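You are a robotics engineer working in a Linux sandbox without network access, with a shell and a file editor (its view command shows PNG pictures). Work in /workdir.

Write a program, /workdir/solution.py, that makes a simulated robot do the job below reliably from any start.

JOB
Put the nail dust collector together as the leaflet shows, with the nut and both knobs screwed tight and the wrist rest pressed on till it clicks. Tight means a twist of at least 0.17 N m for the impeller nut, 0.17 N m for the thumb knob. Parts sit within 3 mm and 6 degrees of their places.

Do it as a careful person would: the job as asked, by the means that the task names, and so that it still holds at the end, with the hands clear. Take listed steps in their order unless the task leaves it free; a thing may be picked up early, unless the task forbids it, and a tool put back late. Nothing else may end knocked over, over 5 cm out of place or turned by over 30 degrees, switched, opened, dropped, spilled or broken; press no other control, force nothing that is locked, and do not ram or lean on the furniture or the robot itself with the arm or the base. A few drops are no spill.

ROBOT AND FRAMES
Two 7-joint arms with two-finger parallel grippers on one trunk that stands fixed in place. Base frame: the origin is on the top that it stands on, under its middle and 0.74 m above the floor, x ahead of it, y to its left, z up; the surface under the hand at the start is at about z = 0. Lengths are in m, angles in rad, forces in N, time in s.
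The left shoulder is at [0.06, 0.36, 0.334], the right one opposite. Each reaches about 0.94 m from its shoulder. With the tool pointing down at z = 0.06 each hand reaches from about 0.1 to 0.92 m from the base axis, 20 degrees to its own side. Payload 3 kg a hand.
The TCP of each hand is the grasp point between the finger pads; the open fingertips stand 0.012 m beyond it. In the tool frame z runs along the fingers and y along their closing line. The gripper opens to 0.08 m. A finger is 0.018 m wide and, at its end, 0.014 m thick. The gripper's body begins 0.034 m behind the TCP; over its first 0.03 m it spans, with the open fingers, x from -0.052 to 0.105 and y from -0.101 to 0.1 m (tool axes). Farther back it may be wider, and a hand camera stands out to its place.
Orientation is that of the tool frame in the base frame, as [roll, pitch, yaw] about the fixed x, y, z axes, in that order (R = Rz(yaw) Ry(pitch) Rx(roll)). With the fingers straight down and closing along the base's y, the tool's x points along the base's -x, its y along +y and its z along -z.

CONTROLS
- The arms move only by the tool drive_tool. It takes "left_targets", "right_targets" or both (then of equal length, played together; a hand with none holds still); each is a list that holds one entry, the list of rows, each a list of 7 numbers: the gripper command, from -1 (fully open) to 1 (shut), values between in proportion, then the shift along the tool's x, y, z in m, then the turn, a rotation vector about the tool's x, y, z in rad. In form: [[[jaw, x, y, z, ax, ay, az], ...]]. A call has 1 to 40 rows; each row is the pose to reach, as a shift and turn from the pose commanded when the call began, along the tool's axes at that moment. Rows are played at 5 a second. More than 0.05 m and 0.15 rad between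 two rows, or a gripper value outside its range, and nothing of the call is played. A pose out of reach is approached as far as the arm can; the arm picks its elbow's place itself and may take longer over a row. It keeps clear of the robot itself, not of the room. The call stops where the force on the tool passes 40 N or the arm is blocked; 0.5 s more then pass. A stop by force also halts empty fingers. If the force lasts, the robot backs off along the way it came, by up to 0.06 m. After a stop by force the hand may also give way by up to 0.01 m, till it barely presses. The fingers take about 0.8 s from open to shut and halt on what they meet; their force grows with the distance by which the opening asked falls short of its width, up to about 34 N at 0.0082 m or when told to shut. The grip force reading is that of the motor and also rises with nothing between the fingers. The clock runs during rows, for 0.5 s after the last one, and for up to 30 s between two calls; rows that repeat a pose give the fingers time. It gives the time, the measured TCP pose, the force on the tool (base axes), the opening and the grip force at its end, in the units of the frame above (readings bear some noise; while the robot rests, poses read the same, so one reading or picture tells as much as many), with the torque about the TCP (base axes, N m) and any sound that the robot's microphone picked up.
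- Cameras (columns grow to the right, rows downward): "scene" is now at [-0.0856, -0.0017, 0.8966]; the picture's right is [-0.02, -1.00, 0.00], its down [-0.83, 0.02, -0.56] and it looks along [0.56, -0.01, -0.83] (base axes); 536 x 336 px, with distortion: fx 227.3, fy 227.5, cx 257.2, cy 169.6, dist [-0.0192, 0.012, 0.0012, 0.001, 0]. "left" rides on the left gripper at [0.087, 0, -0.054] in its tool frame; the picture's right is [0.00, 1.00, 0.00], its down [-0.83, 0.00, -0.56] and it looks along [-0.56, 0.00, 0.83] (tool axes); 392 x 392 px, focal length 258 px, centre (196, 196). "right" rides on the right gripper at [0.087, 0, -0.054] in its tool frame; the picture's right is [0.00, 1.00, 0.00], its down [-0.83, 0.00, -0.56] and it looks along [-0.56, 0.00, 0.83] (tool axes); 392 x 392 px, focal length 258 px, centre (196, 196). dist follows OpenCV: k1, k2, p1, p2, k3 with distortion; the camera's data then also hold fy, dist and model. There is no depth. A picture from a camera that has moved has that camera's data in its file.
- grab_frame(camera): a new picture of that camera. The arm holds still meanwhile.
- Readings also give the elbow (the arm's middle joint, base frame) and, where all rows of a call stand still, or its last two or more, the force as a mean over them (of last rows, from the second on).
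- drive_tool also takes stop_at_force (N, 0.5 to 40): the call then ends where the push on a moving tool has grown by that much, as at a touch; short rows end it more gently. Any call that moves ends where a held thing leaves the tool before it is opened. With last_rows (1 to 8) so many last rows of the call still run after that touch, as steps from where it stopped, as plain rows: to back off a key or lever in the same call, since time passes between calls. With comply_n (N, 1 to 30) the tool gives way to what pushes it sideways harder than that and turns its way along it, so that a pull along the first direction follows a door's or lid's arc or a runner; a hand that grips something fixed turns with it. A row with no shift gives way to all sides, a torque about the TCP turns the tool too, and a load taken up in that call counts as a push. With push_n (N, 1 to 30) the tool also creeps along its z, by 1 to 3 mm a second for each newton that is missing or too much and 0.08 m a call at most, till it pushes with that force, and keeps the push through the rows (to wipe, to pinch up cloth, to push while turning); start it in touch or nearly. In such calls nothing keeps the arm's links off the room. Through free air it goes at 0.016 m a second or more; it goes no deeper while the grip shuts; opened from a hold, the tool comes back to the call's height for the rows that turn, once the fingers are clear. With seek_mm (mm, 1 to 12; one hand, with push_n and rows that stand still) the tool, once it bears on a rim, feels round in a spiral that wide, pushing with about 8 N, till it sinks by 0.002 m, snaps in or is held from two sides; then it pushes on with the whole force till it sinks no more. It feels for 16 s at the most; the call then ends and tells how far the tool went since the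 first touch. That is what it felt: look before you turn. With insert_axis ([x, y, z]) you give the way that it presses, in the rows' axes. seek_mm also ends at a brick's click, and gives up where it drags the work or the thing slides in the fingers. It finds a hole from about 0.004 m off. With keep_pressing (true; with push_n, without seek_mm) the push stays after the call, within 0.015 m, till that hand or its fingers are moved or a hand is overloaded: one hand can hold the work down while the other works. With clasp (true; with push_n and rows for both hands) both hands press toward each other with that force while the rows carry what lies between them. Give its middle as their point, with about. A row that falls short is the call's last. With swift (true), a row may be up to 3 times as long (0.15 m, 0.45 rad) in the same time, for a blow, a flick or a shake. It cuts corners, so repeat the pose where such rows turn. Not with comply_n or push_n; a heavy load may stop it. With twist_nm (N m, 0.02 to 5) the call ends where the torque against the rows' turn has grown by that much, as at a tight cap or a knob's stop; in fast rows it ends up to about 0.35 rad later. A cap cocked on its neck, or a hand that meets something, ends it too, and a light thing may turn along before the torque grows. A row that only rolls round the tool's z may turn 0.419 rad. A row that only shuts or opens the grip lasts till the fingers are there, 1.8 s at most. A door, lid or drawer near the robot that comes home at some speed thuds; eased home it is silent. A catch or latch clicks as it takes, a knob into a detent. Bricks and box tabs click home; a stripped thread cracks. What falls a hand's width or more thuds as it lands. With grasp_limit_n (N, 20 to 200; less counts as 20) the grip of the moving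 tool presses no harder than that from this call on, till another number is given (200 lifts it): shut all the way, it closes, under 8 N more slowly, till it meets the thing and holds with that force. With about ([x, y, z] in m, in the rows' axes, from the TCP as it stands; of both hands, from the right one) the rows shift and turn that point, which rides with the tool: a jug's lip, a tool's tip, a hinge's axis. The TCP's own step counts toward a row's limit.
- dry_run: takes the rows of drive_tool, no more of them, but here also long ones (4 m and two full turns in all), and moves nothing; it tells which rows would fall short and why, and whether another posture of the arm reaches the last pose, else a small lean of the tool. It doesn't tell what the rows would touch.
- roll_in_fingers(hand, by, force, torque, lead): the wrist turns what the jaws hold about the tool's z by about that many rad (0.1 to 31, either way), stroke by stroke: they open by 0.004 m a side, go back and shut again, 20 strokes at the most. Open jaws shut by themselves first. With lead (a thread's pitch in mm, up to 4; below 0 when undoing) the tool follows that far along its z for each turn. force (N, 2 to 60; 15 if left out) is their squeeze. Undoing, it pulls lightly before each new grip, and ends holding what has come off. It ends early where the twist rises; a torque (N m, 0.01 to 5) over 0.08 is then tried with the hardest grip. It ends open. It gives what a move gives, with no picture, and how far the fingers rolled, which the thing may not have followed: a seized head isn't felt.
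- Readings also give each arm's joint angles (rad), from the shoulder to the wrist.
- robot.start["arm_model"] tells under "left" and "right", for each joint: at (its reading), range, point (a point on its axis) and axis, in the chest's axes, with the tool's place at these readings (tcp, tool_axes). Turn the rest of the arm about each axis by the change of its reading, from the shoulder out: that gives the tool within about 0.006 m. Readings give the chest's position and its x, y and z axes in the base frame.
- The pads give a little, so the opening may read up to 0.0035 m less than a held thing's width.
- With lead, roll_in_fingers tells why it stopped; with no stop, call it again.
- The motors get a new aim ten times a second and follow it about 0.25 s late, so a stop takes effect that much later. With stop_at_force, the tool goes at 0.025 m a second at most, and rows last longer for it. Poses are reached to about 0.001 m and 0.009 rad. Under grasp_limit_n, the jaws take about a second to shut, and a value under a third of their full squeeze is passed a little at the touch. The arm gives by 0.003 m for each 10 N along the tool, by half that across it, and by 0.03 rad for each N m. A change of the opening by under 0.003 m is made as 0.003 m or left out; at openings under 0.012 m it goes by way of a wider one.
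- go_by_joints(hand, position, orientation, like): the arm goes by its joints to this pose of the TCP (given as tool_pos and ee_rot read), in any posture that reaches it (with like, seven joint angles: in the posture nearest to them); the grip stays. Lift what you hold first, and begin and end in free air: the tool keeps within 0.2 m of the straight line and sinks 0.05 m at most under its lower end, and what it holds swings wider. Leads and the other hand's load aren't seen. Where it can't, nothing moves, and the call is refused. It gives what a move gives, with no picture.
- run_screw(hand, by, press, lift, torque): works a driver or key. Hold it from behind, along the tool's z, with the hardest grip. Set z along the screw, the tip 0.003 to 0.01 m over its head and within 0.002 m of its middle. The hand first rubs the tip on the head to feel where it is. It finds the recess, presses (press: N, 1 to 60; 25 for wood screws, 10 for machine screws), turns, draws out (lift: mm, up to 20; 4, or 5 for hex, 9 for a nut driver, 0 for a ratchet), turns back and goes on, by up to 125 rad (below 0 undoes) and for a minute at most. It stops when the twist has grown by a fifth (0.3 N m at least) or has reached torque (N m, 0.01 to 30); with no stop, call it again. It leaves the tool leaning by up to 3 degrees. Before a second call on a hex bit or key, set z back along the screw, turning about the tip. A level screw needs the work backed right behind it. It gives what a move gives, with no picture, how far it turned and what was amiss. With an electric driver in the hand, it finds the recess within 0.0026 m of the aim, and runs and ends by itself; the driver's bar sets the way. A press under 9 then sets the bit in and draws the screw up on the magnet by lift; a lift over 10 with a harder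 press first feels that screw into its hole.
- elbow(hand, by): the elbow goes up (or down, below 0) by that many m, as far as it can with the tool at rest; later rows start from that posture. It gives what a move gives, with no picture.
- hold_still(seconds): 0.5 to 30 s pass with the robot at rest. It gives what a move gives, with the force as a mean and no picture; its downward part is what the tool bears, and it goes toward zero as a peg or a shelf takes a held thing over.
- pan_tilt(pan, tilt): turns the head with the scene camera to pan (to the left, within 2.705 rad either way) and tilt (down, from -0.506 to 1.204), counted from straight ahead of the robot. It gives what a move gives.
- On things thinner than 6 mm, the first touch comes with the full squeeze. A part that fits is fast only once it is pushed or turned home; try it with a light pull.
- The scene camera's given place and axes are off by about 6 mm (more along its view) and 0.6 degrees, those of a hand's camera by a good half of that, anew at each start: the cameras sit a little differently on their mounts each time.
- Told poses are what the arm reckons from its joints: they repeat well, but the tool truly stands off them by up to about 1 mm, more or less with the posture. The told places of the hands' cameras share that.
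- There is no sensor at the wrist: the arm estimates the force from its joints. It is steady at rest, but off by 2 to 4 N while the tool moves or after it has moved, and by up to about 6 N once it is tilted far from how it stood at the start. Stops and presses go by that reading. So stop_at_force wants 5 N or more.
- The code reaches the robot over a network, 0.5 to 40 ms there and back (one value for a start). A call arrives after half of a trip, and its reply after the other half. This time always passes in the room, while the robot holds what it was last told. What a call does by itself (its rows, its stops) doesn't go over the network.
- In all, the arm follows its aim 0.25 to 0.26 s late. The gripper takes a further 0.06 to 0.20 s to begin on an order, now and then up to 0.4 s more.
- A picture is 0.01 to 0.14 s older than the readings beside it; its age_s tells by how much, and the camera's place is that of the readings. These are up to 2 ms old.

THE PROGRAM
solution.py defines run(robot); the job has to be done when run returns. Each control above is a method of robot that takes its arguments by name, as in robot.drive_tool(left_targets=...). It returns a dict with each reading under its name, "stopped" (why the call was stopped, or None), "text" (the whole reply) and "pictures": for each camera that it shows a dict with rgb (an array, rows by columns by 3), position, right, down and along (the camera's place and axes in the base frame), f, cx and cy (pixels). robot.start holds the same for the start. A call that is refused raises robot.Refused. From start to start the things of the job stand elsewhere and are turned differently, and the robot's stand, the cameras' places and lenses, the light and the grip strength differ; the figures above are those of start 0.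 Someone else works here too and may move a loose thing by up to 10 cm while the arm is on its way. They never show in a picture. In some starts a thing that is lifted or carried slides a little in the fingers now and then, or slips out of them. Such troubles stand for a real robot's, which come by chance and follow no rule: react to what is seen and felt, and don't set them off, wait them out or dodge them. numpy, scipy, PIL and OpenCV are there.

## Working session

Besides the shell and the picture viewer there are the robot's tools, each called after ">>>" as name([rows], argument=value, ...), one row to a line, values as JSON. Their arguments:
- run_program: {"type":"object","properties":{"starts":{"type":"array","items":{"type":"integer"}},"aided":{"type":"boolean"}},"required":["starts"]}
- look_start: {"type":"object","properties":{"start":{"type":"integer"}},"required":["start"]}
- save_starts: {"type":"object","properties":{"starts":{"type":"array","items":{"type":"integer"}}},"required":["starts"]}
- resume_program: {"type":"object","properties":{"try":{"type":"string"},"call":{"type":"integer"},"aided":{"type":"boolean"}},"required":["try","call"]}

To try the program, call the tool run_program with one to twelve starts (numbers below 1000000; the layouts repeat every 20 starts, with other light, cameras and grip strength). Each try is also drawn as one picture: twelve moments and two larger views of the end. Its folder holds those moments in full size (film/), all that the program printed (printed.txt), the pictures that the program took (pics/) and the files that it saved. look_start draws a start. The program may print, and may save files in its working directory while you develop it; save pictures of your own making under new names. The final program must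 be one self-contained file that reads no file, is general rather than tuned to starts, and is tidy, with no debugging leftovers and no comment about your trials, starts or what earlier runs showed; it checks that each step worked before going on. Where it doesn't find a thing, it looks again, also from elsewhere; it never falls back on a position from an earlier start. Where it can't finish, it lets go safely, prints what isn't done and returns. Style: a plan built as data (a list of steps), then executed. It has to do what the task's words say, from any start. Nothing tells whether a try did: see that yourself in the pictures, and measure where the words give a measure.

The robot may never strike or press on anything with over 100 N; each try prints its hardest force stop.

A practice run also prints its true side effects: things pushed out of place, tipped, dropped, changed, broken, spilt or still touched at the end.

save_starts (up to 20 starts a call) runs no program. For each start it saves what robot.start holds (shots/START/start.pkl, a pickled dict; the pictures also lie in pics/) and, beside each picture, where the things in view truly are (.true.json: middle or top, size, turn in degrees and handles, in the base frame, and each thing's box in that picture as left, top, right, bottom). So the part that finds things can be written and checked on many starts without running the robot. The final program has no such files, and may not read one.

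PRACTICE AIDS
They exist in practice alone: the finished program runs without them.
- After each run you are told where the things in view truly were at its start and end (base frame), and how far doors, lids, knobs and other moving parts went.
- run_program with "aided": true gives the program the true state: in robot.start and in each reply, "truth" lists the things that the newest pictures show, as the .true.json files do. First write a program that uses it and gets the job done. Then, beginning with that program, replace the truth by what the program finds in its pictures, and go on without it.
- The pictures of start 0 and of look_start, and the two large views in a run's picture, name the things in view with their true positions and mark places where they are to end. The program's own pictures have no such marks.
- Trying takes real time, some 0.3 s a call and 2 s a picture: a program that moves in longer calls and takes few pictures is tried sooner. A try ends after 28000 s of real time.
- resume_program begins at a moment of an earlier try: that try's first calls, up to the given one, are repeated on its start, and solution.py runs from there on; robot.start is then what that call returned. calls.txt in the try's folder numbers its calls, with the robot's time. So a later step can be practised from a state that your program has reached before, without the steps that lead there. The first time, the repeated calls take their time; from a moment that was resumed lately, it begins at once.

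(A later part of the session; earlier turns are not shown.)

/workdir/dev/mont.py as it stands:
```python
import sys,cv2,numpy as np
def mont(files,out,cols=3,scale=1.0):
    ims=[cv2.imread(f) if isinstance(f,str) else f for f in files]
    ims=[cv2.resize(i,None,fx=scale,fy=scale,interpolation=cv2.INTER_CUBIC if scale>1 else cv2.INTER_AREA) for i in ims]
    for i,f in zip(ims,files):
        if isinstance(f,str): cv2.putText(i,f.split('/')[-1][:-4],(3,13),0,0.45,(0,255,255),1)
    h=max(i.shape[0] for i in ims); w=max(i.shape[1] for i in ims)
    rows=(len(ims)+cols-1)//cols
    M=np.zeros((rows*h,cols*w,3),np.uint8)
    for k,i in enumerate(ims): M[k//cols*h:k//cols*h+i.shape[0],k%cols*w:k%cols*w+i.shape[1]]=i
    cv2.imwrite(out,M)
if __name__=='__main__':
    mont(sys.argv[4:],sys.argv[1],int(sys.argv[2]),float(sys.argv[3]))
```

View /workdir/pics/a.png

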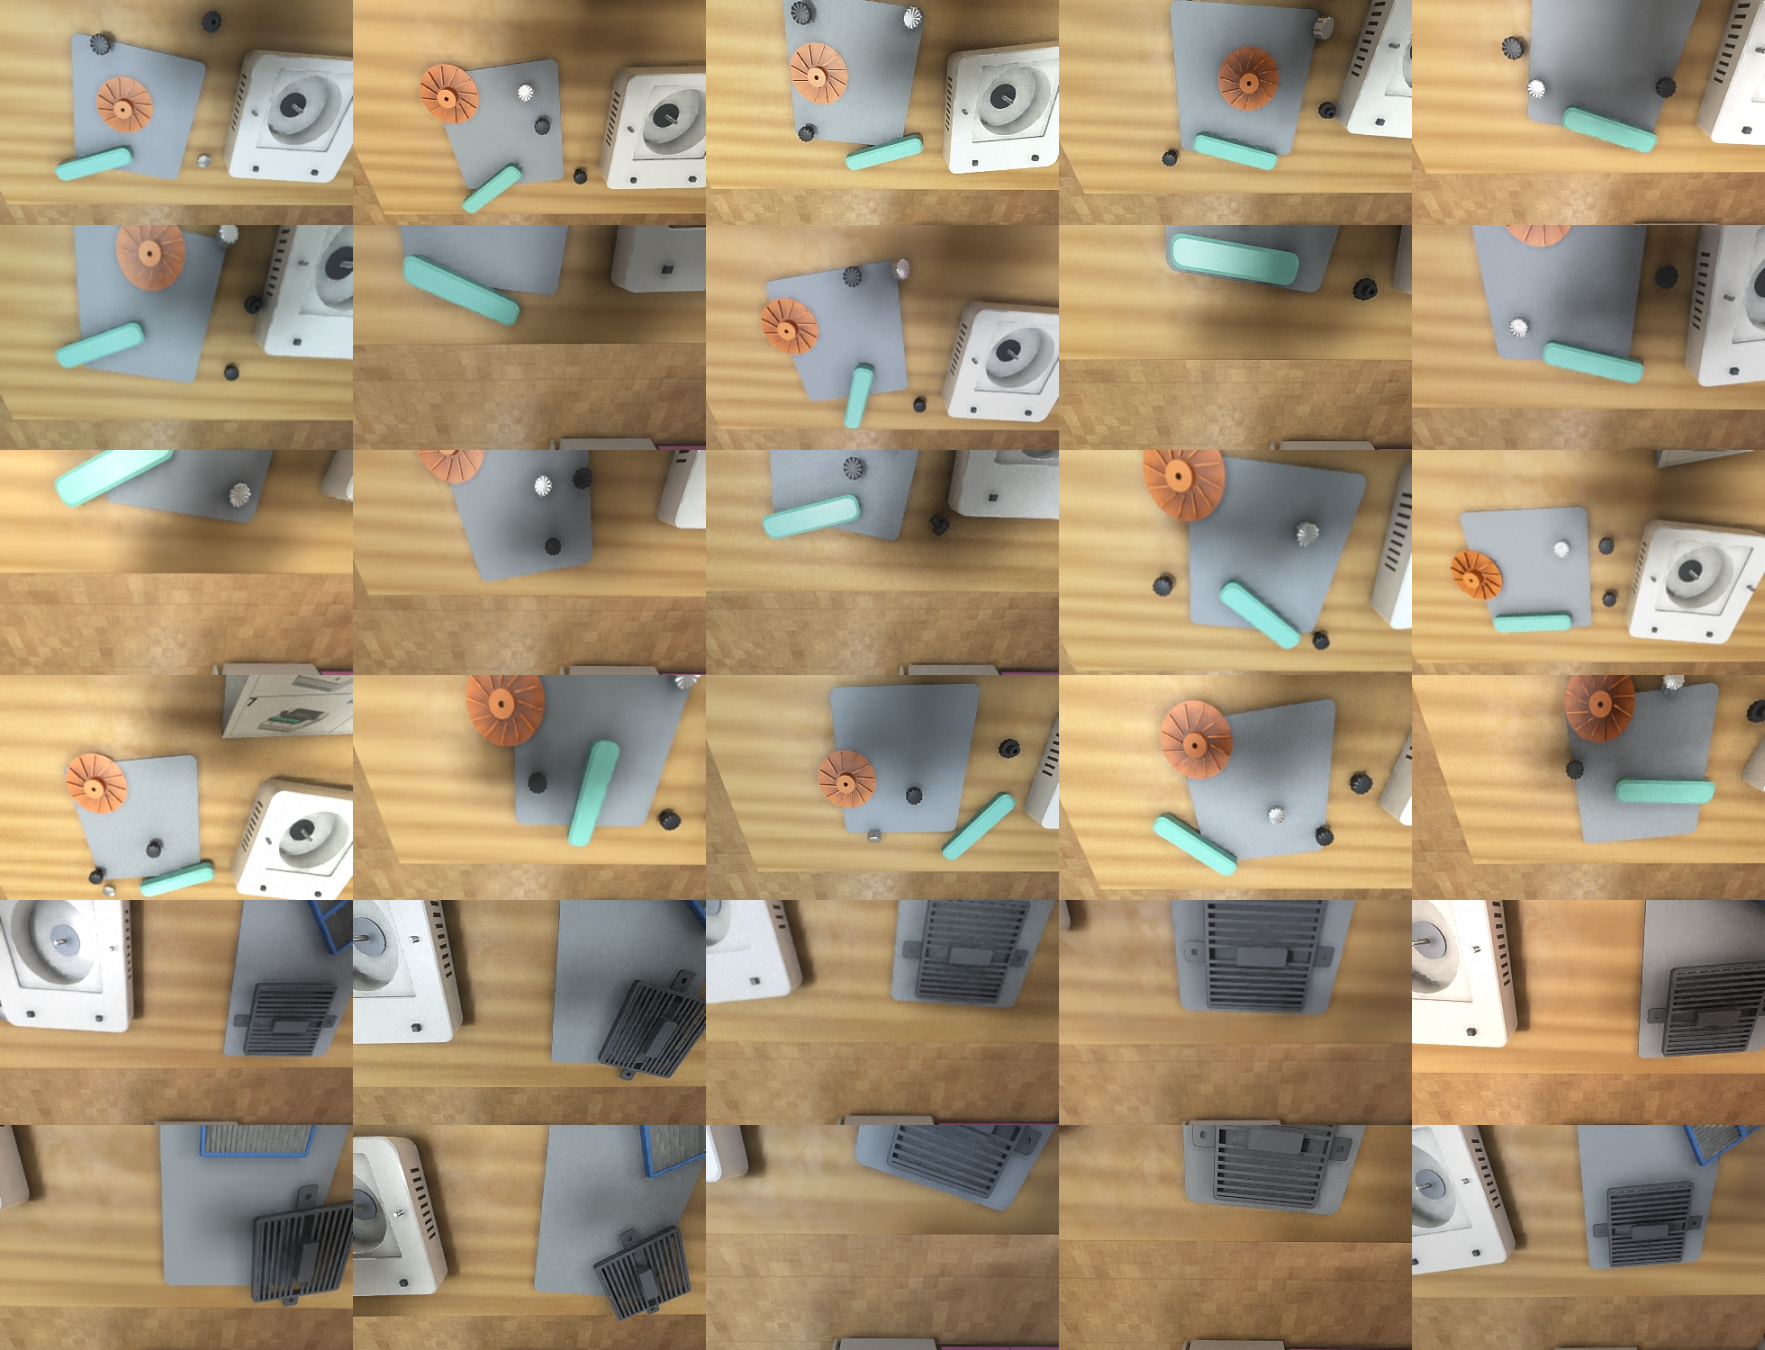

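```bash
cd /workdir && cat > dev/geo.py <<'EOF'
"""Prototype: measure the parts by fitting edge models with free dimensions."""
import numpy as np, cv2, json
from scipy.spatial.transform import Rotation as Rot
from scipy import ndimage
def rot(v): return Rot.from_rotvec(v).as_matrix()
def ring(z,w,h,r,at=(0,0),n=7):
    a=np.linspace(0,np.pi/2,n); pts=[]
    r=min(r,w/2-1e-5,h/2-1e-5)
    for k,(sx,sy) in enumerate(((1,1),(-1,1),(-1,-1),(1,-1))):
        b=a+k*np.pi/2
        pts.append(np.column_stack([at[0]+sx*(w/2-r)+r*np.cos(b),at[1]+sy*(h/2-r)+r*np.sin(b),np.full(n,z)]))
    return np.vstack(pts)
def circle(z,d,at=(0,0),n=36):
    b=np.arange(n)*2*np.pi/n
    return np.column_stack([at[0]+d/2*np.cos(b),at[1]+d/2*np.sin(b),np.full(n,z)])
def box(z,w,h,at=(0,0)):
    return np.array([[at[0]+sx*w/2,at[1]+sy*h/2,z] for sx,sy in ((1,1),(-1,1),(-1,-1),(1,-1))])
class Model:
    def __init__(s,solids,marks=()):
        E=[];s.planes=[]
        up=np.array([0,0,1.])
        for k,rings in enumerate(solids):
            V=np.array(rings); W=np.roll(V,-1,1)
            N=np.cross(W[:-1]-V[:-1],V[1:]-V[:-1]); N/=np.linalg.norm(N,axis=2,keepdims=True)+1e-15
            n=V.shape[1]
            A=np.concatenate([np.tile(-up,(1,n,1)),N,np.tile(up,(1,n,1))])
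            for i in range(len(V)):
                for j in range(n): E.append((V[i,j],W[i,j],A[i,j],A[i+1,j],k,A[i,j]@A[i+1,j]<0.5 and i>0))
            for i in range(len(V)-1):
                for j in range(n): E.append((V[i,j],V[i+1,j],N[i,j-1],N[i,j],k,False))
            nn=np.vstack([N.reshape(-1,3),-up,up]); pp=np.vstack([V[:-1].reshape(-1,3),V[0,:1],V[-1,:1]])
            s.planes.append((nn,(nn*pp).sum(1)))
        for m in marks:
            for j in range(len(m)): E.append((m[j],m[(j+1)%len(m)],up,up,-1,True))
        s.a,s.b,s.n1,s.n2,s.owner,s.crease=[np.array(x) for x in zip(*E)]
    def samples(s,eye,step):
        f1=((eye-s.a)*s.n1).sum(1)>0; f2=((eye-s.a)*s.n2).sum(1)>0
        idx=np.flatnonzero((f1!=f2)|(f1&f2&s.crease))
        L=np.linalg.norm(s.b[idx]-s.a[idx],axis=1); cum=np.concatenate([[0],np.cumsum(L)])
        u=np.arange(step/2,cum[-1],step); k=np.searchsorted(cum,u)-1
        e=idx[k]; t=(u-cum[k])/L[k]
        P=s.at(e,t); keep=np.ones(len(e),bool)
        for k,(nn,dd) in enumerate(s.planes):
            num=dd-0.0003-P@nn.T; den=(eye-P)@nn.T
            with np.errstate(divide='ignore',invalid='ignore'): q=num/den
            lo=np.where(den<0,q,0).max(1); hi=np.where(den>0,q,1).min(1)
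            keep&=~((lo<hi)&(s.owner[e]!=k)&(s.owner[e]>=0))
        return e[keep],t[keep]
    def at(s,e,t): return s.a[e]+t[:,None]*(s.b[e]-s.a[e])
class View:
    def __init__(s,path):
        j=json.load(open(path+'.json')); s.bgr=cv2.imread(path+'.png'); s.img=cv2.GaussianBlur(s.bgr.astype(np.float32),(0,0),0.6)
        s.R=Rot.from_matrix(np.column_stack([j['right'],j['down'],j['along']])).as_matrix(); s.p=np.array(j['position']); s.f=j['f']; s.name=path
        s.mask=np.ones((392,392),np.uint8)
        for poly in ([(0,325),(50,266),(108,266),(110,345),(40,392),(0,392)],[(392,325),(345,266),(290,266),(290,345),(350,392),(392,392)]): cv2.fillPoly(s.mask,[np.array(poly)],0)
    def cam(s,c): return s.p+s.R@c[:3], s.R@rot(c[3:6])
    def proj(s,X,c):
        p,R=s.cam(c); Y=(X-p)@R
        return Y[:,:2]/Y[:,2:]*s.f*(1+c[6])+195.5
def search(v,uv,n,L):
    o=np.arange(-L-1,L+1.01,0.5); tg=np.column_stack([-n[:,1],n[:,0]])
    prof=0
    for a in (-1,0,1):
        q=(uv[:,None]+o[None,:,None]*n[:,None]+a*tg[:,None]).astype(np.float32)
        prof=prof+cv2.remap(v.img,q[...,0],q[...,1],cv2.INTER_CUBIC)/3
    g=np.linalg.norm(prof[:,2:]-prof[:,:-2],axis=2); o=o[1:-1]
    pk=(g[:,1:-1]>=g[:,2:])&(g[:,1:-1]>g[:,:-2])
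    sc=np.where(pk,g[:,1:-1],0)*np.exp(-0.5*(o[1:-1]/(0.6*L))**2); k=sc.argmax(1)+1; r=np.arange(len(k))
    a,b,c=g[r,k-1],g[r,k],g[r,k+1]
    d=o[k]+0.25*(a-c)/np.minimum(a-2*b+c,-1e-6)
    return d,np.where(sc.max(1)>0,b,0)
def fit(items,par,free,cam,camfree=True,ranges=(8,6,4,3,2,2,2),step=0.001):
    """items: list of (name,builder,views); par: dict; pose keys name_x,_y,_z,_yaw"""
    def place(name,par): return np.array([par[name+'_x'],par[name+'_y'],par[name+'_z']])/1000,rot([0,0,np.radians(par[name+'_yaw'])])
    cam=cam.copy()
    for L in ranges:
        obs=[]
        for name,build,views in items:
            m=build(par); t,R=place(name,par)
            for v in views:
                e,tt=m.samples((v.cam(cam)[0]-t)@R,step)
                uv=v.proj(m.at(e,tt)@R.T+t,cam); d=v.proj(m.b[e]@R.T+t,cam)-v.proj(m.a[e]@R.T+t,cam); d/=np.linalg.norm(d,axis=1,keepdims=True)+1e-9
                ok=(uv>5).all(1)&(uv<386).all(1); ok[ok]=v.mask[uv[ok,1].astype(int),uv[ok,0].astype(int)]>0
                if ok.sum()==0: continue
                e,tt,uv,d=e[ok],tt[ok],uv[ok],d[ok]; n=np.column_stack([d[:,1],-d[:,0]])
                off,g=search(v,uv,n,L)
                obs.append((name,v,e,tt,uv+off[:,None]*n,n,np.minimum(g/15,1)))
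        def res(par,cam):
            ms={name:build(par) for name,build,_ in items}; out=[]
            for name,v,e,tt,tgt,n,w in obs:
                t,R=place(name,par); out.append(((v.proj(ms[name].at(e,tt)@R.T+t,cam)-tgt)*n).sum(1))
            return np.concatenate(out)
        r0=res(par,cam); J=[]
        for k in free: q=dict(par); q[k]+=0.01; J.append((res(q,cam)-r0)/0.01)
        cs=np.array([1e-3]*3+[1e-3*2]*3+[1e-3])
        cf=[i for i in range(7) if (camfree is True or (camfree and i in camfree))]
        for i in cf: c=cam.copy(); c[i]+=0.01*cs[i]; J.append((res(par,c)-r0)/0.01)
        J=np.array(J).T; w0=np.concatenate([o[6] for o in obs]); dx=np.zeros(J.shape[1])
        for _ in range(6):
            r=r0+J@dx; w=w0/(1+(r/(0.2*L))**2)
            dx=np.linalg.solve(J.T@(J*w[:,None])+0.3*np.eye(len(dx)),-J.T@(w*r0))
        for k,d in zip(free,dx): par[k]+=d
        for i,d in zip(cf,dx[len(free):]): cam[i]+=d*cs[i]
    print('median res',np.median(np.abs(r)),'cam',np.round(cam*1000,2)); print({k:round(float(par[k]),2) for k in free})
    return cam,place
def draw(items,par,cam,place,S=3,crop=None):
    out=[]
    for name,build,views in items:
        m=build(par); t,R=place(name,par)
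        for v in views:
            im=cv2.resize(v.bgr,None,fx=S,fy=S,interpolation=cv2.INTER_CUBIC); im=(255*(im/255.)**0.7).astype(np.uint8)
            e,tt=m.samples((v.cam(cam)[0]-t)@R,0.001); uv=(v.proj(m.at(e,tt)@R.T+t,cam)+0.5)*S-0.5
            for q in uv:
                if np.abs(q).max()<5000: cv2.circle(im,(int(q[0]*16),int(q[1]*16)),12,(0,0,255),-1,cv2.LINE_AA,4)
            if crop: c=uv.mean(0).astype(int); h=crop*S//2; im=im[max(c[1]-h,0):c[1]+h,max(c[0]-h,0):c[0]+h]
            out.append(im)
    return out
EOF
cat > dev/m1.py <<'EOF'
import sys; sys.path.insert(0,'dev')
from geo import *
from mont import mont
P='runs/005_start0/pics/'
V=lambda *n:[View(P+k+'_right') for k in n]
par=dict(H_x=515,H_y=-75.6,H_z=0,H_yaw=86,w=184,l=190,cy=-20,r=14,top=57,ch=2,pw=118,pf=52,wd=104,md=38,mz=20,px=50,py=-95,ps=8,pz=68,sx=80,sd=6,sz=75,shz=48)
def housing(p):
    p={k:v/1000 for k,v in p.items()}; c=(0,p['cy'])
    body=[ring(0.004,p['w'],p['l'],p['r'],c),ring(p['top']-p['ch'],p['w'],p['l'],p['r'],c),ring(p['top'],p['w']-2*p['ch'],p['l']-2*p['ch'],p['r']-p['ch'],c)]
    pegs=[[box(p['top'],p['ps'],p['ps'],(s*p['px'],p['py'])),box(p['pz'],p['ps'],p['ps'],(s*p['px'],p['py']))] for s in (1,-1)]
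    studs=[[circle(p['top'],p['sd'],(s*p['sx'],0),16),circle(p['sz'],p['sd'],(s*p['sx'],0),16)] for s in (1,-1)]
    return Model([body]+pegs+studs,[ring(p['top'],p['pw'],p['pw'],0.003),circle(p['pf'],p['wd'],n=64),circle(p['mz'],p['md']),circle(p['shz'],p['sd'],n=16)])
items=[('H',housing,V('005','009','014','020','025','030')+[View('runs/003_start0/pics/020_right')])]
cam=np.zeros(7)
cam,place=fit(items,par,['H_x','H_y','H_yaw','top','cy'],cam,camfree=range(6),ranges=(10,8,6,4))
cam,place=fit(items,par,[k for k in par if k not in ('H_z','w','l')],cam,camfree=range(6))
mont(draw(items,par,cam,place,2)[:6],'pics/a.png',3,0.85)
EOF
python3 dev/m1.py
```

```text
median res 0.5115544603291774 cam [-3.98  0.13  4.9  -2.54 -2.13 -1.5   0.  ]
{'H_x': 513.08, 'H_y': -75.29, 'H_yaw': 86.11, 'top': 59.21, 'cy': -22.12}
median res 0.20547056971718802 cam [-3.96  0.86  4.51  0.19 -2.14 -1.44  0.  ]
{'H_x': 513.21, 'H_y': -75.31, 'H_yaw': 86.08, 'cy': -21.97, 'r': 14.57, 'top': 58.26, 'ch': 0.35, 'pw': 115.78, 'pf': 52.82, 'wd': 103.63, 'md': 39.96, 'mz': 15.42, 'px': 49.97, 'py': -93.96, 'ps': 7.77, 'pz': 67.29, 'sx': 77.51, 'sd': 5.03, 'sz': 73.74, 'shz': 46.05}
```

View /workdir/pics/a.png

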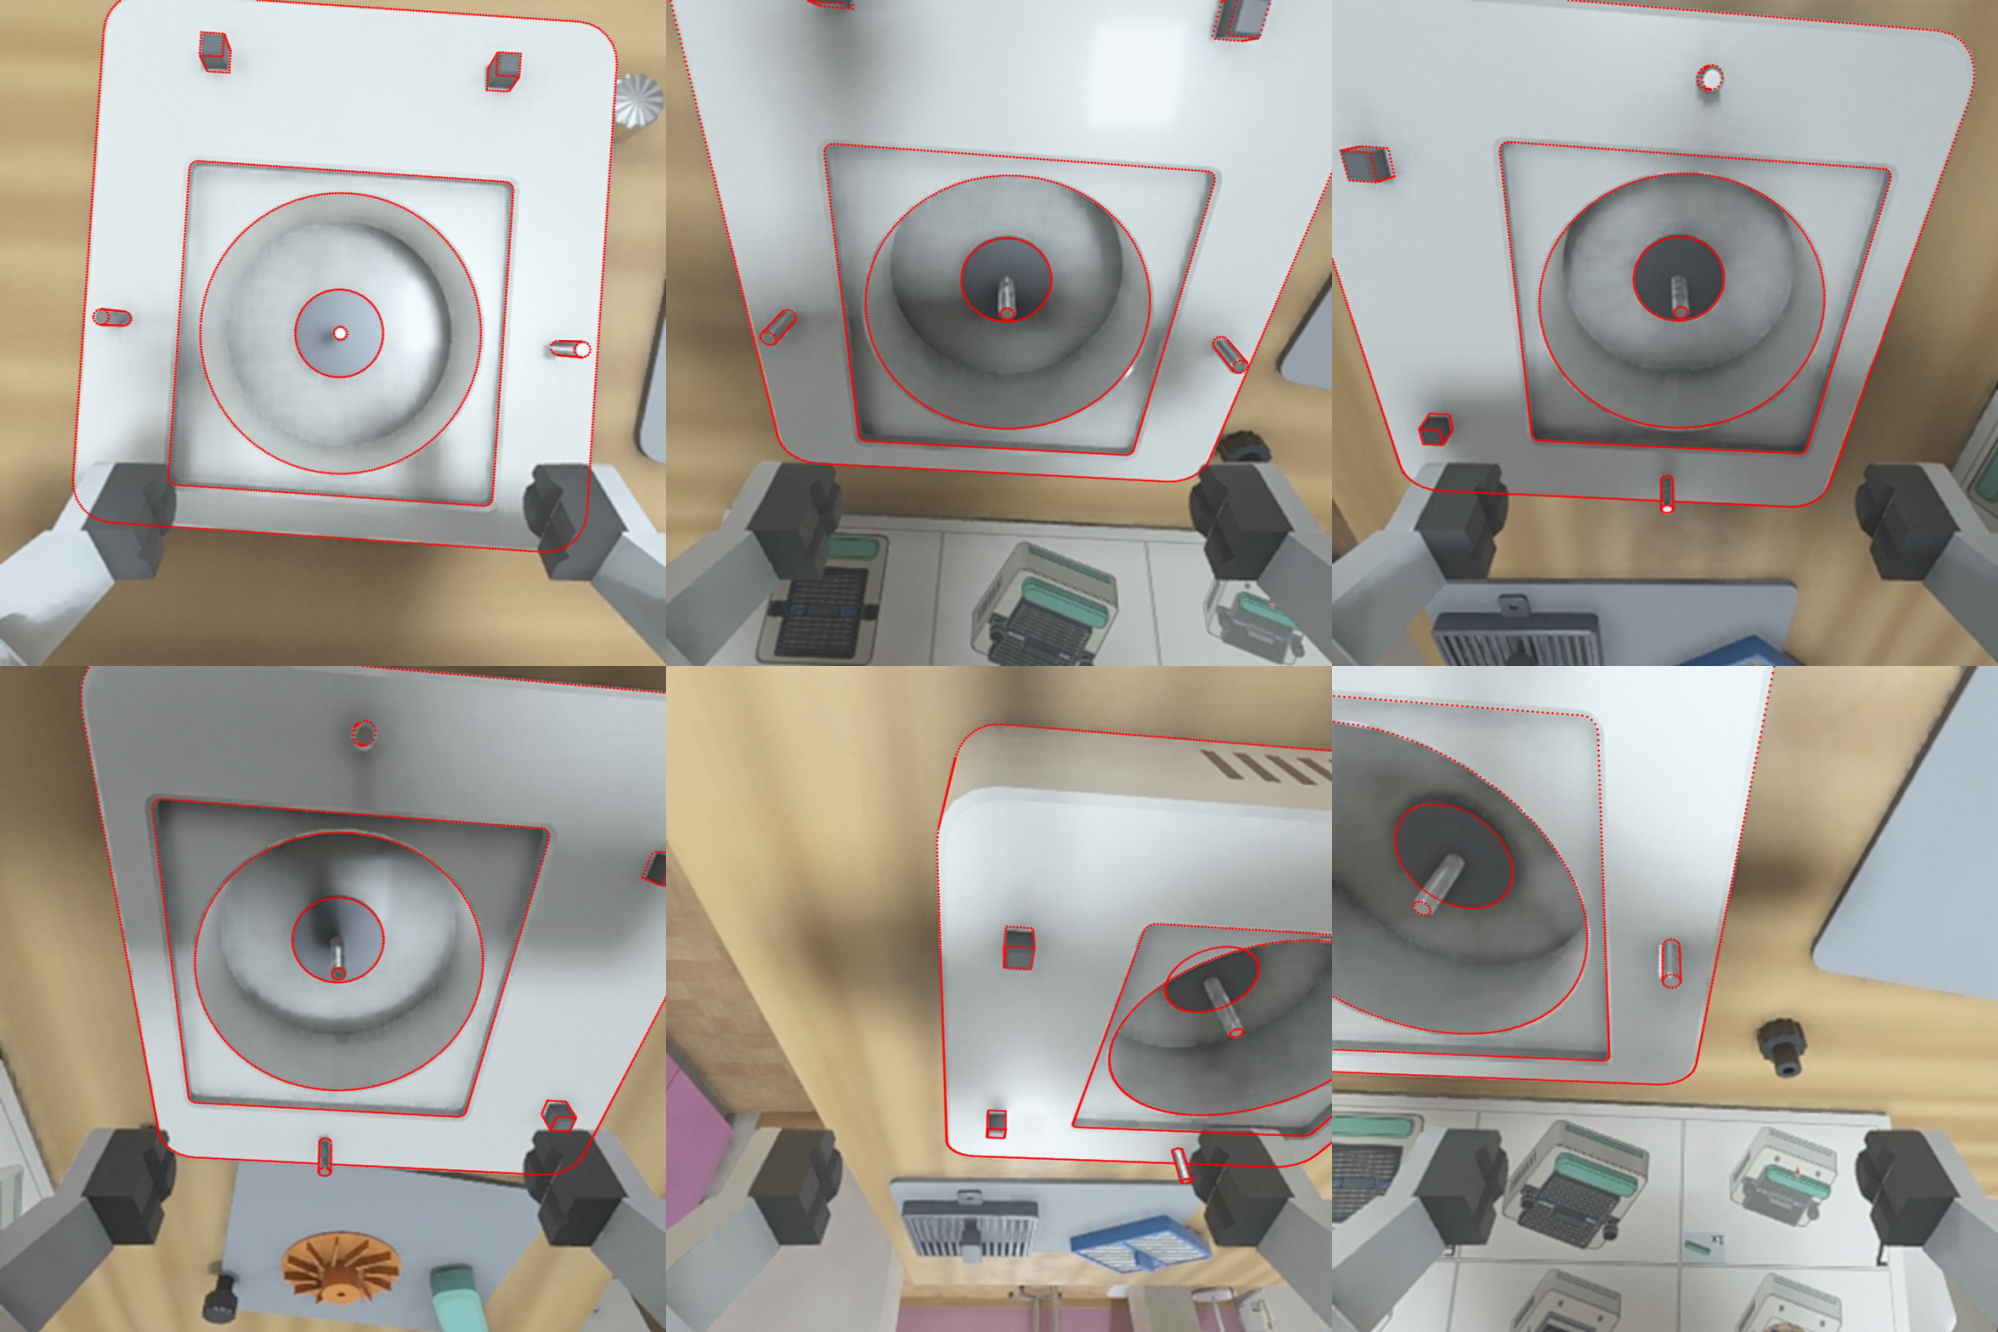

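```bash
cd /workdir && cat > dev/m2.py <<'EOF'
import sys; sys.path.insert(0,'dev')
from geo import *
from mont import mont
P='runs/005_start0/pics/'
V=lambda *n:[View(P+k+'_right') for k in n]
VL=lambda *n:[View(P+k+'_left') for k in n]
par=dict(H_x=513.2,H_y=-75.3,H_z=0,H_yaw=86.1,w=184,l=190,cy=-22,r=14.5,top=60,sh=58,pw=116,pwz=58,pf=54,wd=104,md=40,mz=16,px=50,py=-94,ps=8,pz=68,sx=77.5,sd=5,sz=75,shz=47,bz=4,
 I_x=518,I_y=-349,I_z=6,I_yaw=0,idz=2,ihd=28,ibd=7,
 K_x=401,K_y=-216,K_z=0,K_yaw=0,L_x=427,L_y=-367,L_z=6,L_yaw=0,kd=24.5,kh=13,nd=14,kb=6,
 N_x=620,N_y=-211,N_z=0,N_yaw=0,nutd=24.5,nuth=15,
 W_x=621,W_y=-418,W_z=6,W_yaw=-73,wr=14,wz=16,wi=5,
 F_x=454,F_y=323,F_z=6,F_yaw=-50,fz=16,fi=106,tl=36,tw=5,
 G_x=637,G_y=274,G_z=6,G_yaw=89,gz=16,gl=54,gw=17,ew=20,ez=3,hx=77.5,hd=7,gr=5,gx=127)
mm=lambda p:{k:v/1000 for k,v in p.items()}
def housing(p):
    p=mm(p); c=(0,p['cy'])
    body=[ring(p['bz'],p['w'],p['l'],p['r'],c),ring(p['sh'],p['w'],p['l'],p['r'],c),ring(p['top'],p['w']-0.004,p['l']-0.004,p['r']-0.002,c)]
    pegs=[[box(p['top'],p['ps'],p['ps'],(s*p['px'],p['py'])),box(p['pz'],p['ps'],p['ps'],(s*p['px'],p['py']))] for s in (1,-1)]
    studs=[[circle(p['top'],p['sd'],(s*p['sx'],0),16),circle(p['sz'],p['sd'],(s*p['sx'],0),16)] for s in (1,-1)]
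    return Model([body]+pegs+studs,[ring(p['pwz'],p['pw'],p['pw'],0.003),circle(p['pf'],p['wd'],n=64),circle(p['mz'],p['md']),circle(p['shz'],p['sd'],n=16)])
def imp(p):
    p=mm(p); return Model([[circle(0,.092,n=64),circle(p['idz'],.092,n=64)],[circle(p['idz'],p['ihd']),circle(.02,p['ihd'])]],[circle(.02,p['ibd'])])
def knobU(p):
    p=mm(p); return Model([[circle(0,p['kd']),circle(p['kh'],p['kd'])],[circle(p['kh'],p['nd']),circle(.027,p['nd'])]],[circle(.027,p['kb'])])
def knob(p):
    p=mm(p); return Model([[circle(.027-p['kh'],p['kd']),circle(.027,p['kd'])],[circle(0,p['nd']),circle(.027-p['kh'],p['nd'])]])
def nut(p):
    p=mm(p); return Model([[circle(0,p['nutd']),circle(p['nuth'],p['nutd'])]])
def rest(p):
    p=mm(p); return Model([[ring(0,.15,.034,p['wr']),ring(p['wz'],.15,.034,p['wr']),ring(.022,.15-2*p['wi'],.034-2*p['wi'],p['wr']-p['wi'])]])
def filt(p):
    p=mm(p); return Model([[ring(0,.114,.114,.003),ring(p['fz'],.114,.114,.003)],[box(p['fz'],p['tl'],p['tw']),box(.029,p['tl'],p['tw'])]],[box(p['fz'],p['fi'],p['fi'])])
def grille(p):
    p=mm(p); return Model([[ring(0,p['gx'],.127,p['gr']),ring(p['gz'],p['gx'],.127,p['gr'])],[ring(p['gz'],p['gl'],p['gw'],.003),ring(.03,p['gl'],p['gw'],.003)],[ring(0,.178,p['ew'],.004),ring(p['ez'],.178,p['ew'],.004)]],[circle(p['ez'],p['hd'],(s*p['hx'],0)) for s in (1,-1)])
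items=[('H',housing,V('005','009','014','020','025','030')+[View('runs/003_start0/pics/020_right')])]
cam=np.array([-4,.9,4.5,0,-2,-1.4,0])/1000
cam,place=fit(items,par,'H_x H_y H_z H_yaw cy r top sh pw pwz pf wd md mz px py ps pz sx sd shz bz'.split(),cam,camfree=range(6),ranges=(3,3,2,2,2,2))
items=[('I',imp,V('035','040')),('K',knobU,V('049','030')),('L',knob,V('054','040')),('N',nut,V('045','005')),('W',rest,V('059','064'))]
cam,place=fit(items,par,[k+s for k in 'IKLNW' for s in ('_x','_y')]+['W_yaw'],cam,camfree=False)
cam,place=fit(items,par,[k+s for k in 'IKLNW' for s in ('_x','_y','_z')]+'W_yaw idz ihd ibd kd kh nd kb nutd nuth wr wz wi'.split(),cam,camfree=False,ranges=(6,5,4,3,3,2,2))
a=draw(items[:1],par,cam,place,2,240)+draw(items[1:4],par,cam,place,6,80)+draw(items[4:],par,cam,place,2,300)
items=[('F',filt,VL('069','074','078')),('G',grille,VL('084','089','093'))]
cam,place=fit(items,par,[k+s for k in 'FG' for s in ('_x','_y','_yaw')],np.zeros(7),camfree=range(6))
cam,place=fit(items,par,[k+s for k in 'FG' for s in ('_x','_y','_yaw')]+'fz fi tl tw gz gl gw ew ez hx hd gr gx'.split(),cam,camfree=range(6),ranges=(6,5,4,3,3,2,2))
mont(a+draw(items,par,cam,place,2,300),'pics/a.png',4,0.75)
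EOF
python3 dev/m2.py
```

```text
median res 0.17560957435617902 cam [-3.96  0.52  4.8  -1.39 -2.08 -1.64  0.  ]
{'H_x': 513.22, 'H_y': -75.34, 'H_z': -1.42, 'H_yaw': 86.08, 'cy': -21.96, 'r': 14.69, 'top': 61.02, 'sh': 58.91, 'pw': 115.76, 'pwz': 59.41, 'pf': 54.08, 'wd': 103.57, 'md': 39.94, 'mz': 16.74, 'px': 49.92, 'py': -93.9, 'ps': 7.84, 'pz': 68.41, 'sx': 77.42, 'sd': 5.12, 'shz': 47.26, 'bz': 6.18}
median res 0.4956287164521302 cam [-3.96  0.52  4.8  -1.39 -2.08 -1.64  0.  ]
{'I_x': 517.55, 'I_y': -348.6, 'K_x': 401.41, 'K_y': -215.72, 'L_x': 427.3, 'L_y': -366.99, 'N_x': 620.12, 'N_y': -213.09, 'W_x': 621.62, 'W_y': -418.38, 'W_yaw': -73.09}
median res 0.2546061196343993 cam [-3.96  0.52  4.8  -1.39 -2.08 -1.64  0.  ]
{'I_x': 517.41, 'I_y': -348.58, 'I_z': 5.56, 'K_x': 400.92, 'K_y': -215.51, 'K_z': -0.55, 'L_x': 426.88, 'L_y': -366.76, 'L_z': 4.76, 'N_x': 619.5, 'N_y': -211.79, 'N_z': 2.49, 'W_x': 621.64, 'W_y': -417.46, 'W_z': 9.9, 'W_yaw': -73.0, 'idz': 1.91, 'ihd': 28.13, 'ibd': 6.77, 'kd': 25.0, 'kh': 12.3, 'nd': 13.34, 'kb': 5.99, 'nutd': 25.13, 'nuth': 11.06, 'wr': 12.95, 'wz': 14.3, 'wi': 11.02}
median res 0.5582866677431007 cam [-0.9  -0.18 -2.92 -0.26 -2.95  5.22  0.  ]
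{'F_x': 453.14, 'F_y': 322.73, 'F_yaw': -50.5, 'G_x': 636.19, 'G_y': 274.92, 'G_yaw': 89.2}
median res 0.3405083900175052 cam [ 0.07 -0.87 -2.58  0.41 -4.4   4.35  0.  ]
{'F_x': 454.0, 'F_y': 322.86, 'F_yaw': -50.49, 'G_x': 637.41, 'G_y': 273.94, 'G_yaw': 89.15, 'fz': 15.42, 'fi': 106.62, 'tl': 35.58, 'tw': 5.8, 'gz': 14.14, 'gl': 55.16, 'gw': 17.2, 'ew': 21.08, 'ez': 3.88, 'hx': 77.26, 'hd': 7.07, 'gr': 5.36, 'gx': 127.69}
```

View /workdir/pics/a.png

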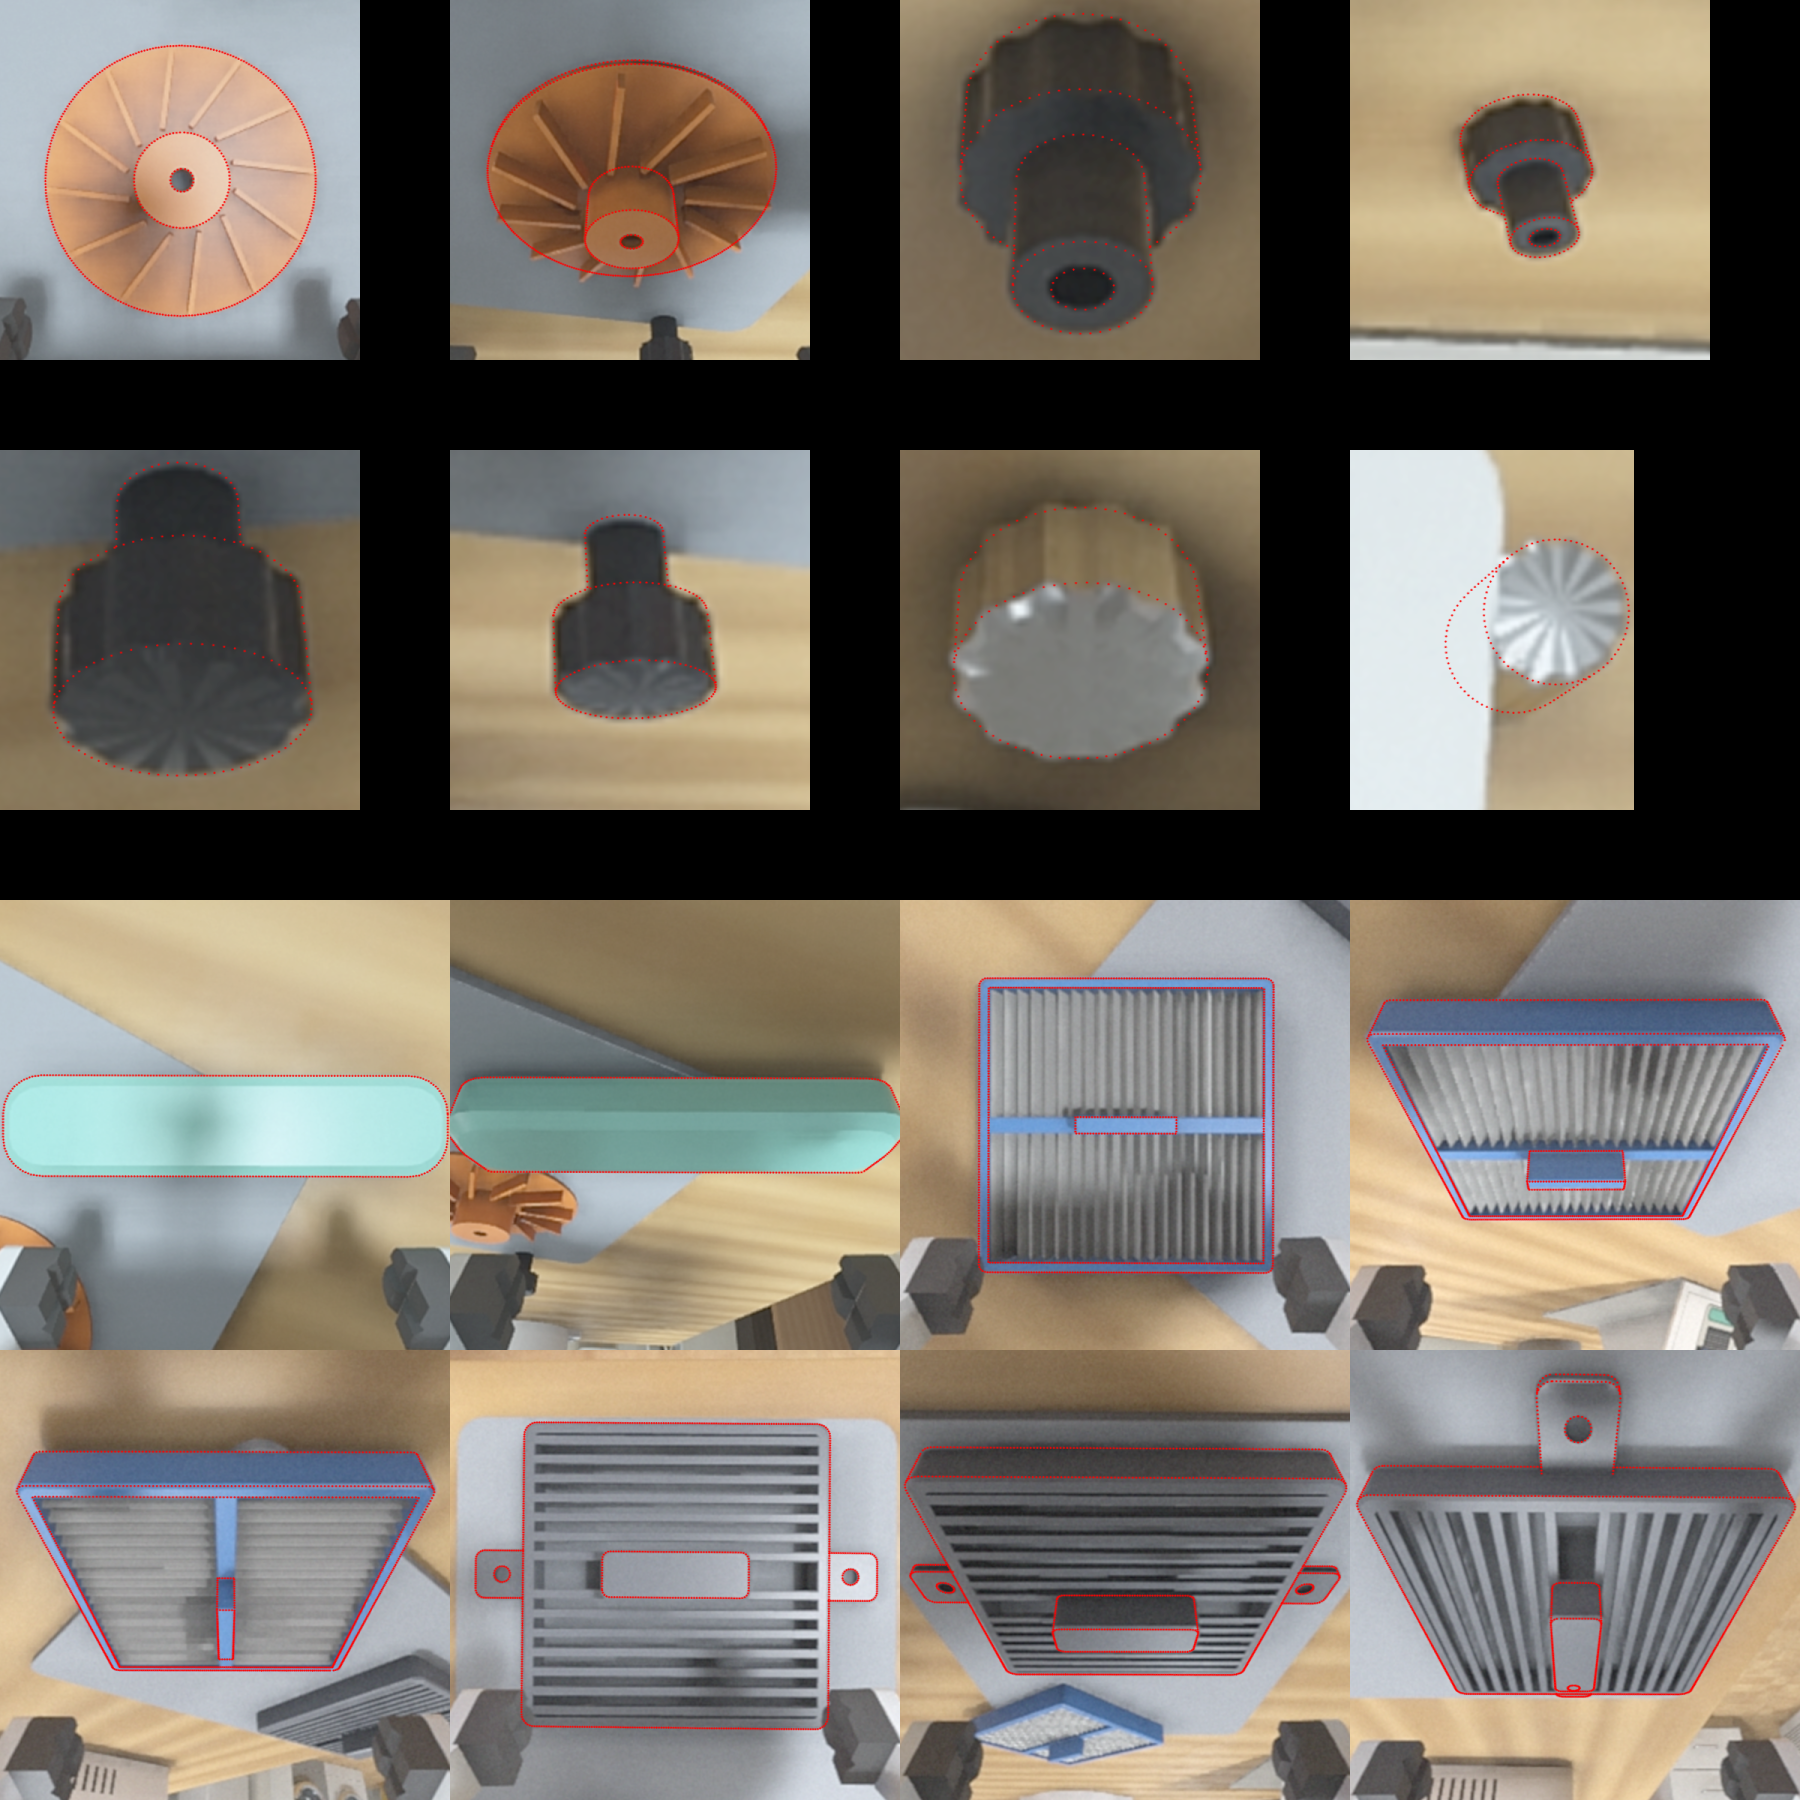

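```bash
cd /workdir && cat > dev/xlib.py <<'EOF'
import numpy as np
from scipy.spatial.transform import Rotation as Rot
np.set_printoptions(precision=4,suppress=True,linewidth=200)
CAM_P=np.array([0.087,0,-0.054])
CAM_R=Rot.from_matrix(np.array([[0,1,0],[-0.8268,0,-0.5625],[-0.5625,0,0.8268]]).T).as_matrix()
def rot(*v): return Rot.from_rotvec(np.ravel(v)).as_matrix()
def down(yaw): return rot(0,0,yaw)@np.diag([-1.,1,-1])
def cam_pose(eye,at,dn):
    eye=np.array(eye,float); a=np.array(at)-eye; a/=np.linalg.norm(a)
    d=np.array(dn,float); d-=a*(d@a); d/=np.linalg.norm(d)
    R=np.column_stack([np.cross(d,a),d,a])@CAM_R.T
    return eye-R@CAM_P,R
class Arm:
    def __init__(s,robot,side):
        s.robot,s.side=robot,side; s.jaw=-1; s.read(robot.start,True)
        w=robot.start[side+'_gripper_width']; s.jaw=1 if robot.start[side+'_grip_force']>5 else float(np.clip(1-w/0.04,-1,1))
    def read(s,r,reset=False):
        h=s.side; s.r=r
        s.p=np.array(r[h+'_tool_pos']); s.R=Rot.from_euler('xyz',r[h+'_ee_rot']).as_matrix()
        s.f=np.array(r[h+'_ft_force']); s.m=np.array(r[h+'_moment']); s.w=r[h+'_gripper_width']; s.g=r[h+'_grip_force']; s.q=np.array(r[h+'_joint angles'])
        if reset or r['stopped']: s.cp,s.cR=s.p,s.R
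        return r
    def log(s,tag=''):
        extra=[l for l in s.r['text'].split('\n') if not l.startswith(('t:','left_','right_','chest','head','left joints','right joints'))]
        print(f"[{s.r['t']}] {s.side[0]} {tag}: p {np.round(s.p*1000,1)} f {s.f} m {s.m} w {s.w*1000:.1f} g {s.g} q7 {s.q[6]} stop {s.r['stopped']} {extra or ''}")
    def rows(s,rows,**kw):
        return s.robot.drive_tool(**{s.side+'_targets':[[[float(x) for x in r] for r in rows]]},**kw)
    def move(s,p=None,R=None,step=0.04,turn=0.13,hold=0,**kw):
        p=s.cp if p is None else np.array(p,float); R=s.cR if R is None else R
        d=s.cR.T@(p-s.cp); w=Rot.from_matrix(s.cR.T@R).as_rotvec()
        n=int(max(np.linalg.norm(d)/step,np.linalg.norm(w)/turn))+1
        r=s.rows([[s.jaw,*(d*min(i/n,1)),*(w*min(i/n,1))] for i in range(1,n+1+hold)],**kw)
        s.cp,s.cR=p,R
        return s.read(r,'push_n' in kw)
    def exact(s,p,R):
        p=np.array(p); s.move(p,R,hold=1)
        for _ in range(3):
            e=p-s.p
            if np.linalg.norm(e[:2])<0.00035: break
            s.move(s.cp+0.6*e,hold=1)
    def by(s,d,**kw): return s.move(s.cp+np.array(d),**kw)
    def grip(s,width,**kw):
        s.jaw=float(np.clip(1-width/0.04,-1,1)); return s.read(s.rows([[s.jaw,0,0,0,0,0,0]],**kw))
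    def joints(s,p,R,**kw):
        r=s.robot.go_by_joints(hand=s.side,position=[float(x) for x in p],orientation=list(Rot.from_matrix(R).as_euler('xyz')),**kw)
        s.cp,s.cR=np.array(p,float),R
        return s.read(r)
    def look(s): return s.robot.grab_frame(camera=s.side)
    def roll(s,**kw):
        r=s.read(s.robot.roll_in_fingers(hand=s.side,**kw),True); s.jaw=float(np.clip(1-s.w/0.04,-1,1)); return r
def truth(robot):
    r=robot.grab_frame(camera='scene')
    for t in r['truth']:
        if 'board' not in t['name'] and 'leaflet' not in t['name']: print('    T',t['name'],t['centre'],t['yaw'],t['tilt'],t['foot_top_z'])
rad=np.radians
EOF
cat > dev/x1.py <<'EOF'
def run(robot):
    L,R=Arm(robot,'left'),Arm(robot,'right')
    L.move((0.45,0.35,0.3))
    R.grip(0); R.move((0.585,-0.08,0.10),down(0))
    R.by((0,0,-0.04),step=0.002,stop_at_force=6); R.log('housing top')
    R.read(robot.hold_still(seconds=0.5)); R.log()
    R.by((0,0,0.08))
    R.move((0.56,-0.21,0.15)); R.move((0.54,-0.21,0.04))
    R.by((0,0,-0.04),step=0.002,stop_at_force=6); R.log('table')
    R.by((0,0,0.1))
    for name,p,yaw,w in (('rest',(0.6216,-0.4178,0.028),rad(-73),0.05),('nut',(0.6198,-0.2113,0.015),rad(-45),0.04)):
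        p=np.array(p)
        R.grip(w); R.move(p+[0,0,0.1],down(yaw)); R.exact(p+[0,0,0.02],down(yaw)); R.by((0,0,-0.02),step=0.01); R.log('at '+name)
        R.grip(0); R.log('gripped'); R.look()
        R.by((0,0,0.15)); R.log('lifted')
        G=rot(rad(80),0,0)@down(rad(-90))
        R.move((0.55,-0.05,0.3),G); R.log('show'); R.look()
        for dz,dy in ((0.06,0.14),(0.13,0.04)):
            q,Q=cam_pose((0.55-0.02,-0.05+dy,0.3+dz),(0.55,-0.04,0.3),(0,-0.1,1))
            q,Q=cam_pose((0.55-dz*0.9,-0.05+dy+0.03,0.3),(0.55,-0.04,0.3),(1,0,0))
            try:
                L.joints(q,Q); L.log('look'); L.look()
            except robot.Refused as e: print(e)
        L.joints((0.45,0.35,0.3),down(0))
        R.move(p+[0,0,0.15],down(yaw)); R.move(p+[0,0,0.001],step=0.02); R.grip(w); R.by((0,0,0.1))
EOF
cat dev/xlib.py dev/x1.py > solution.py
```

```text
(no output)
```

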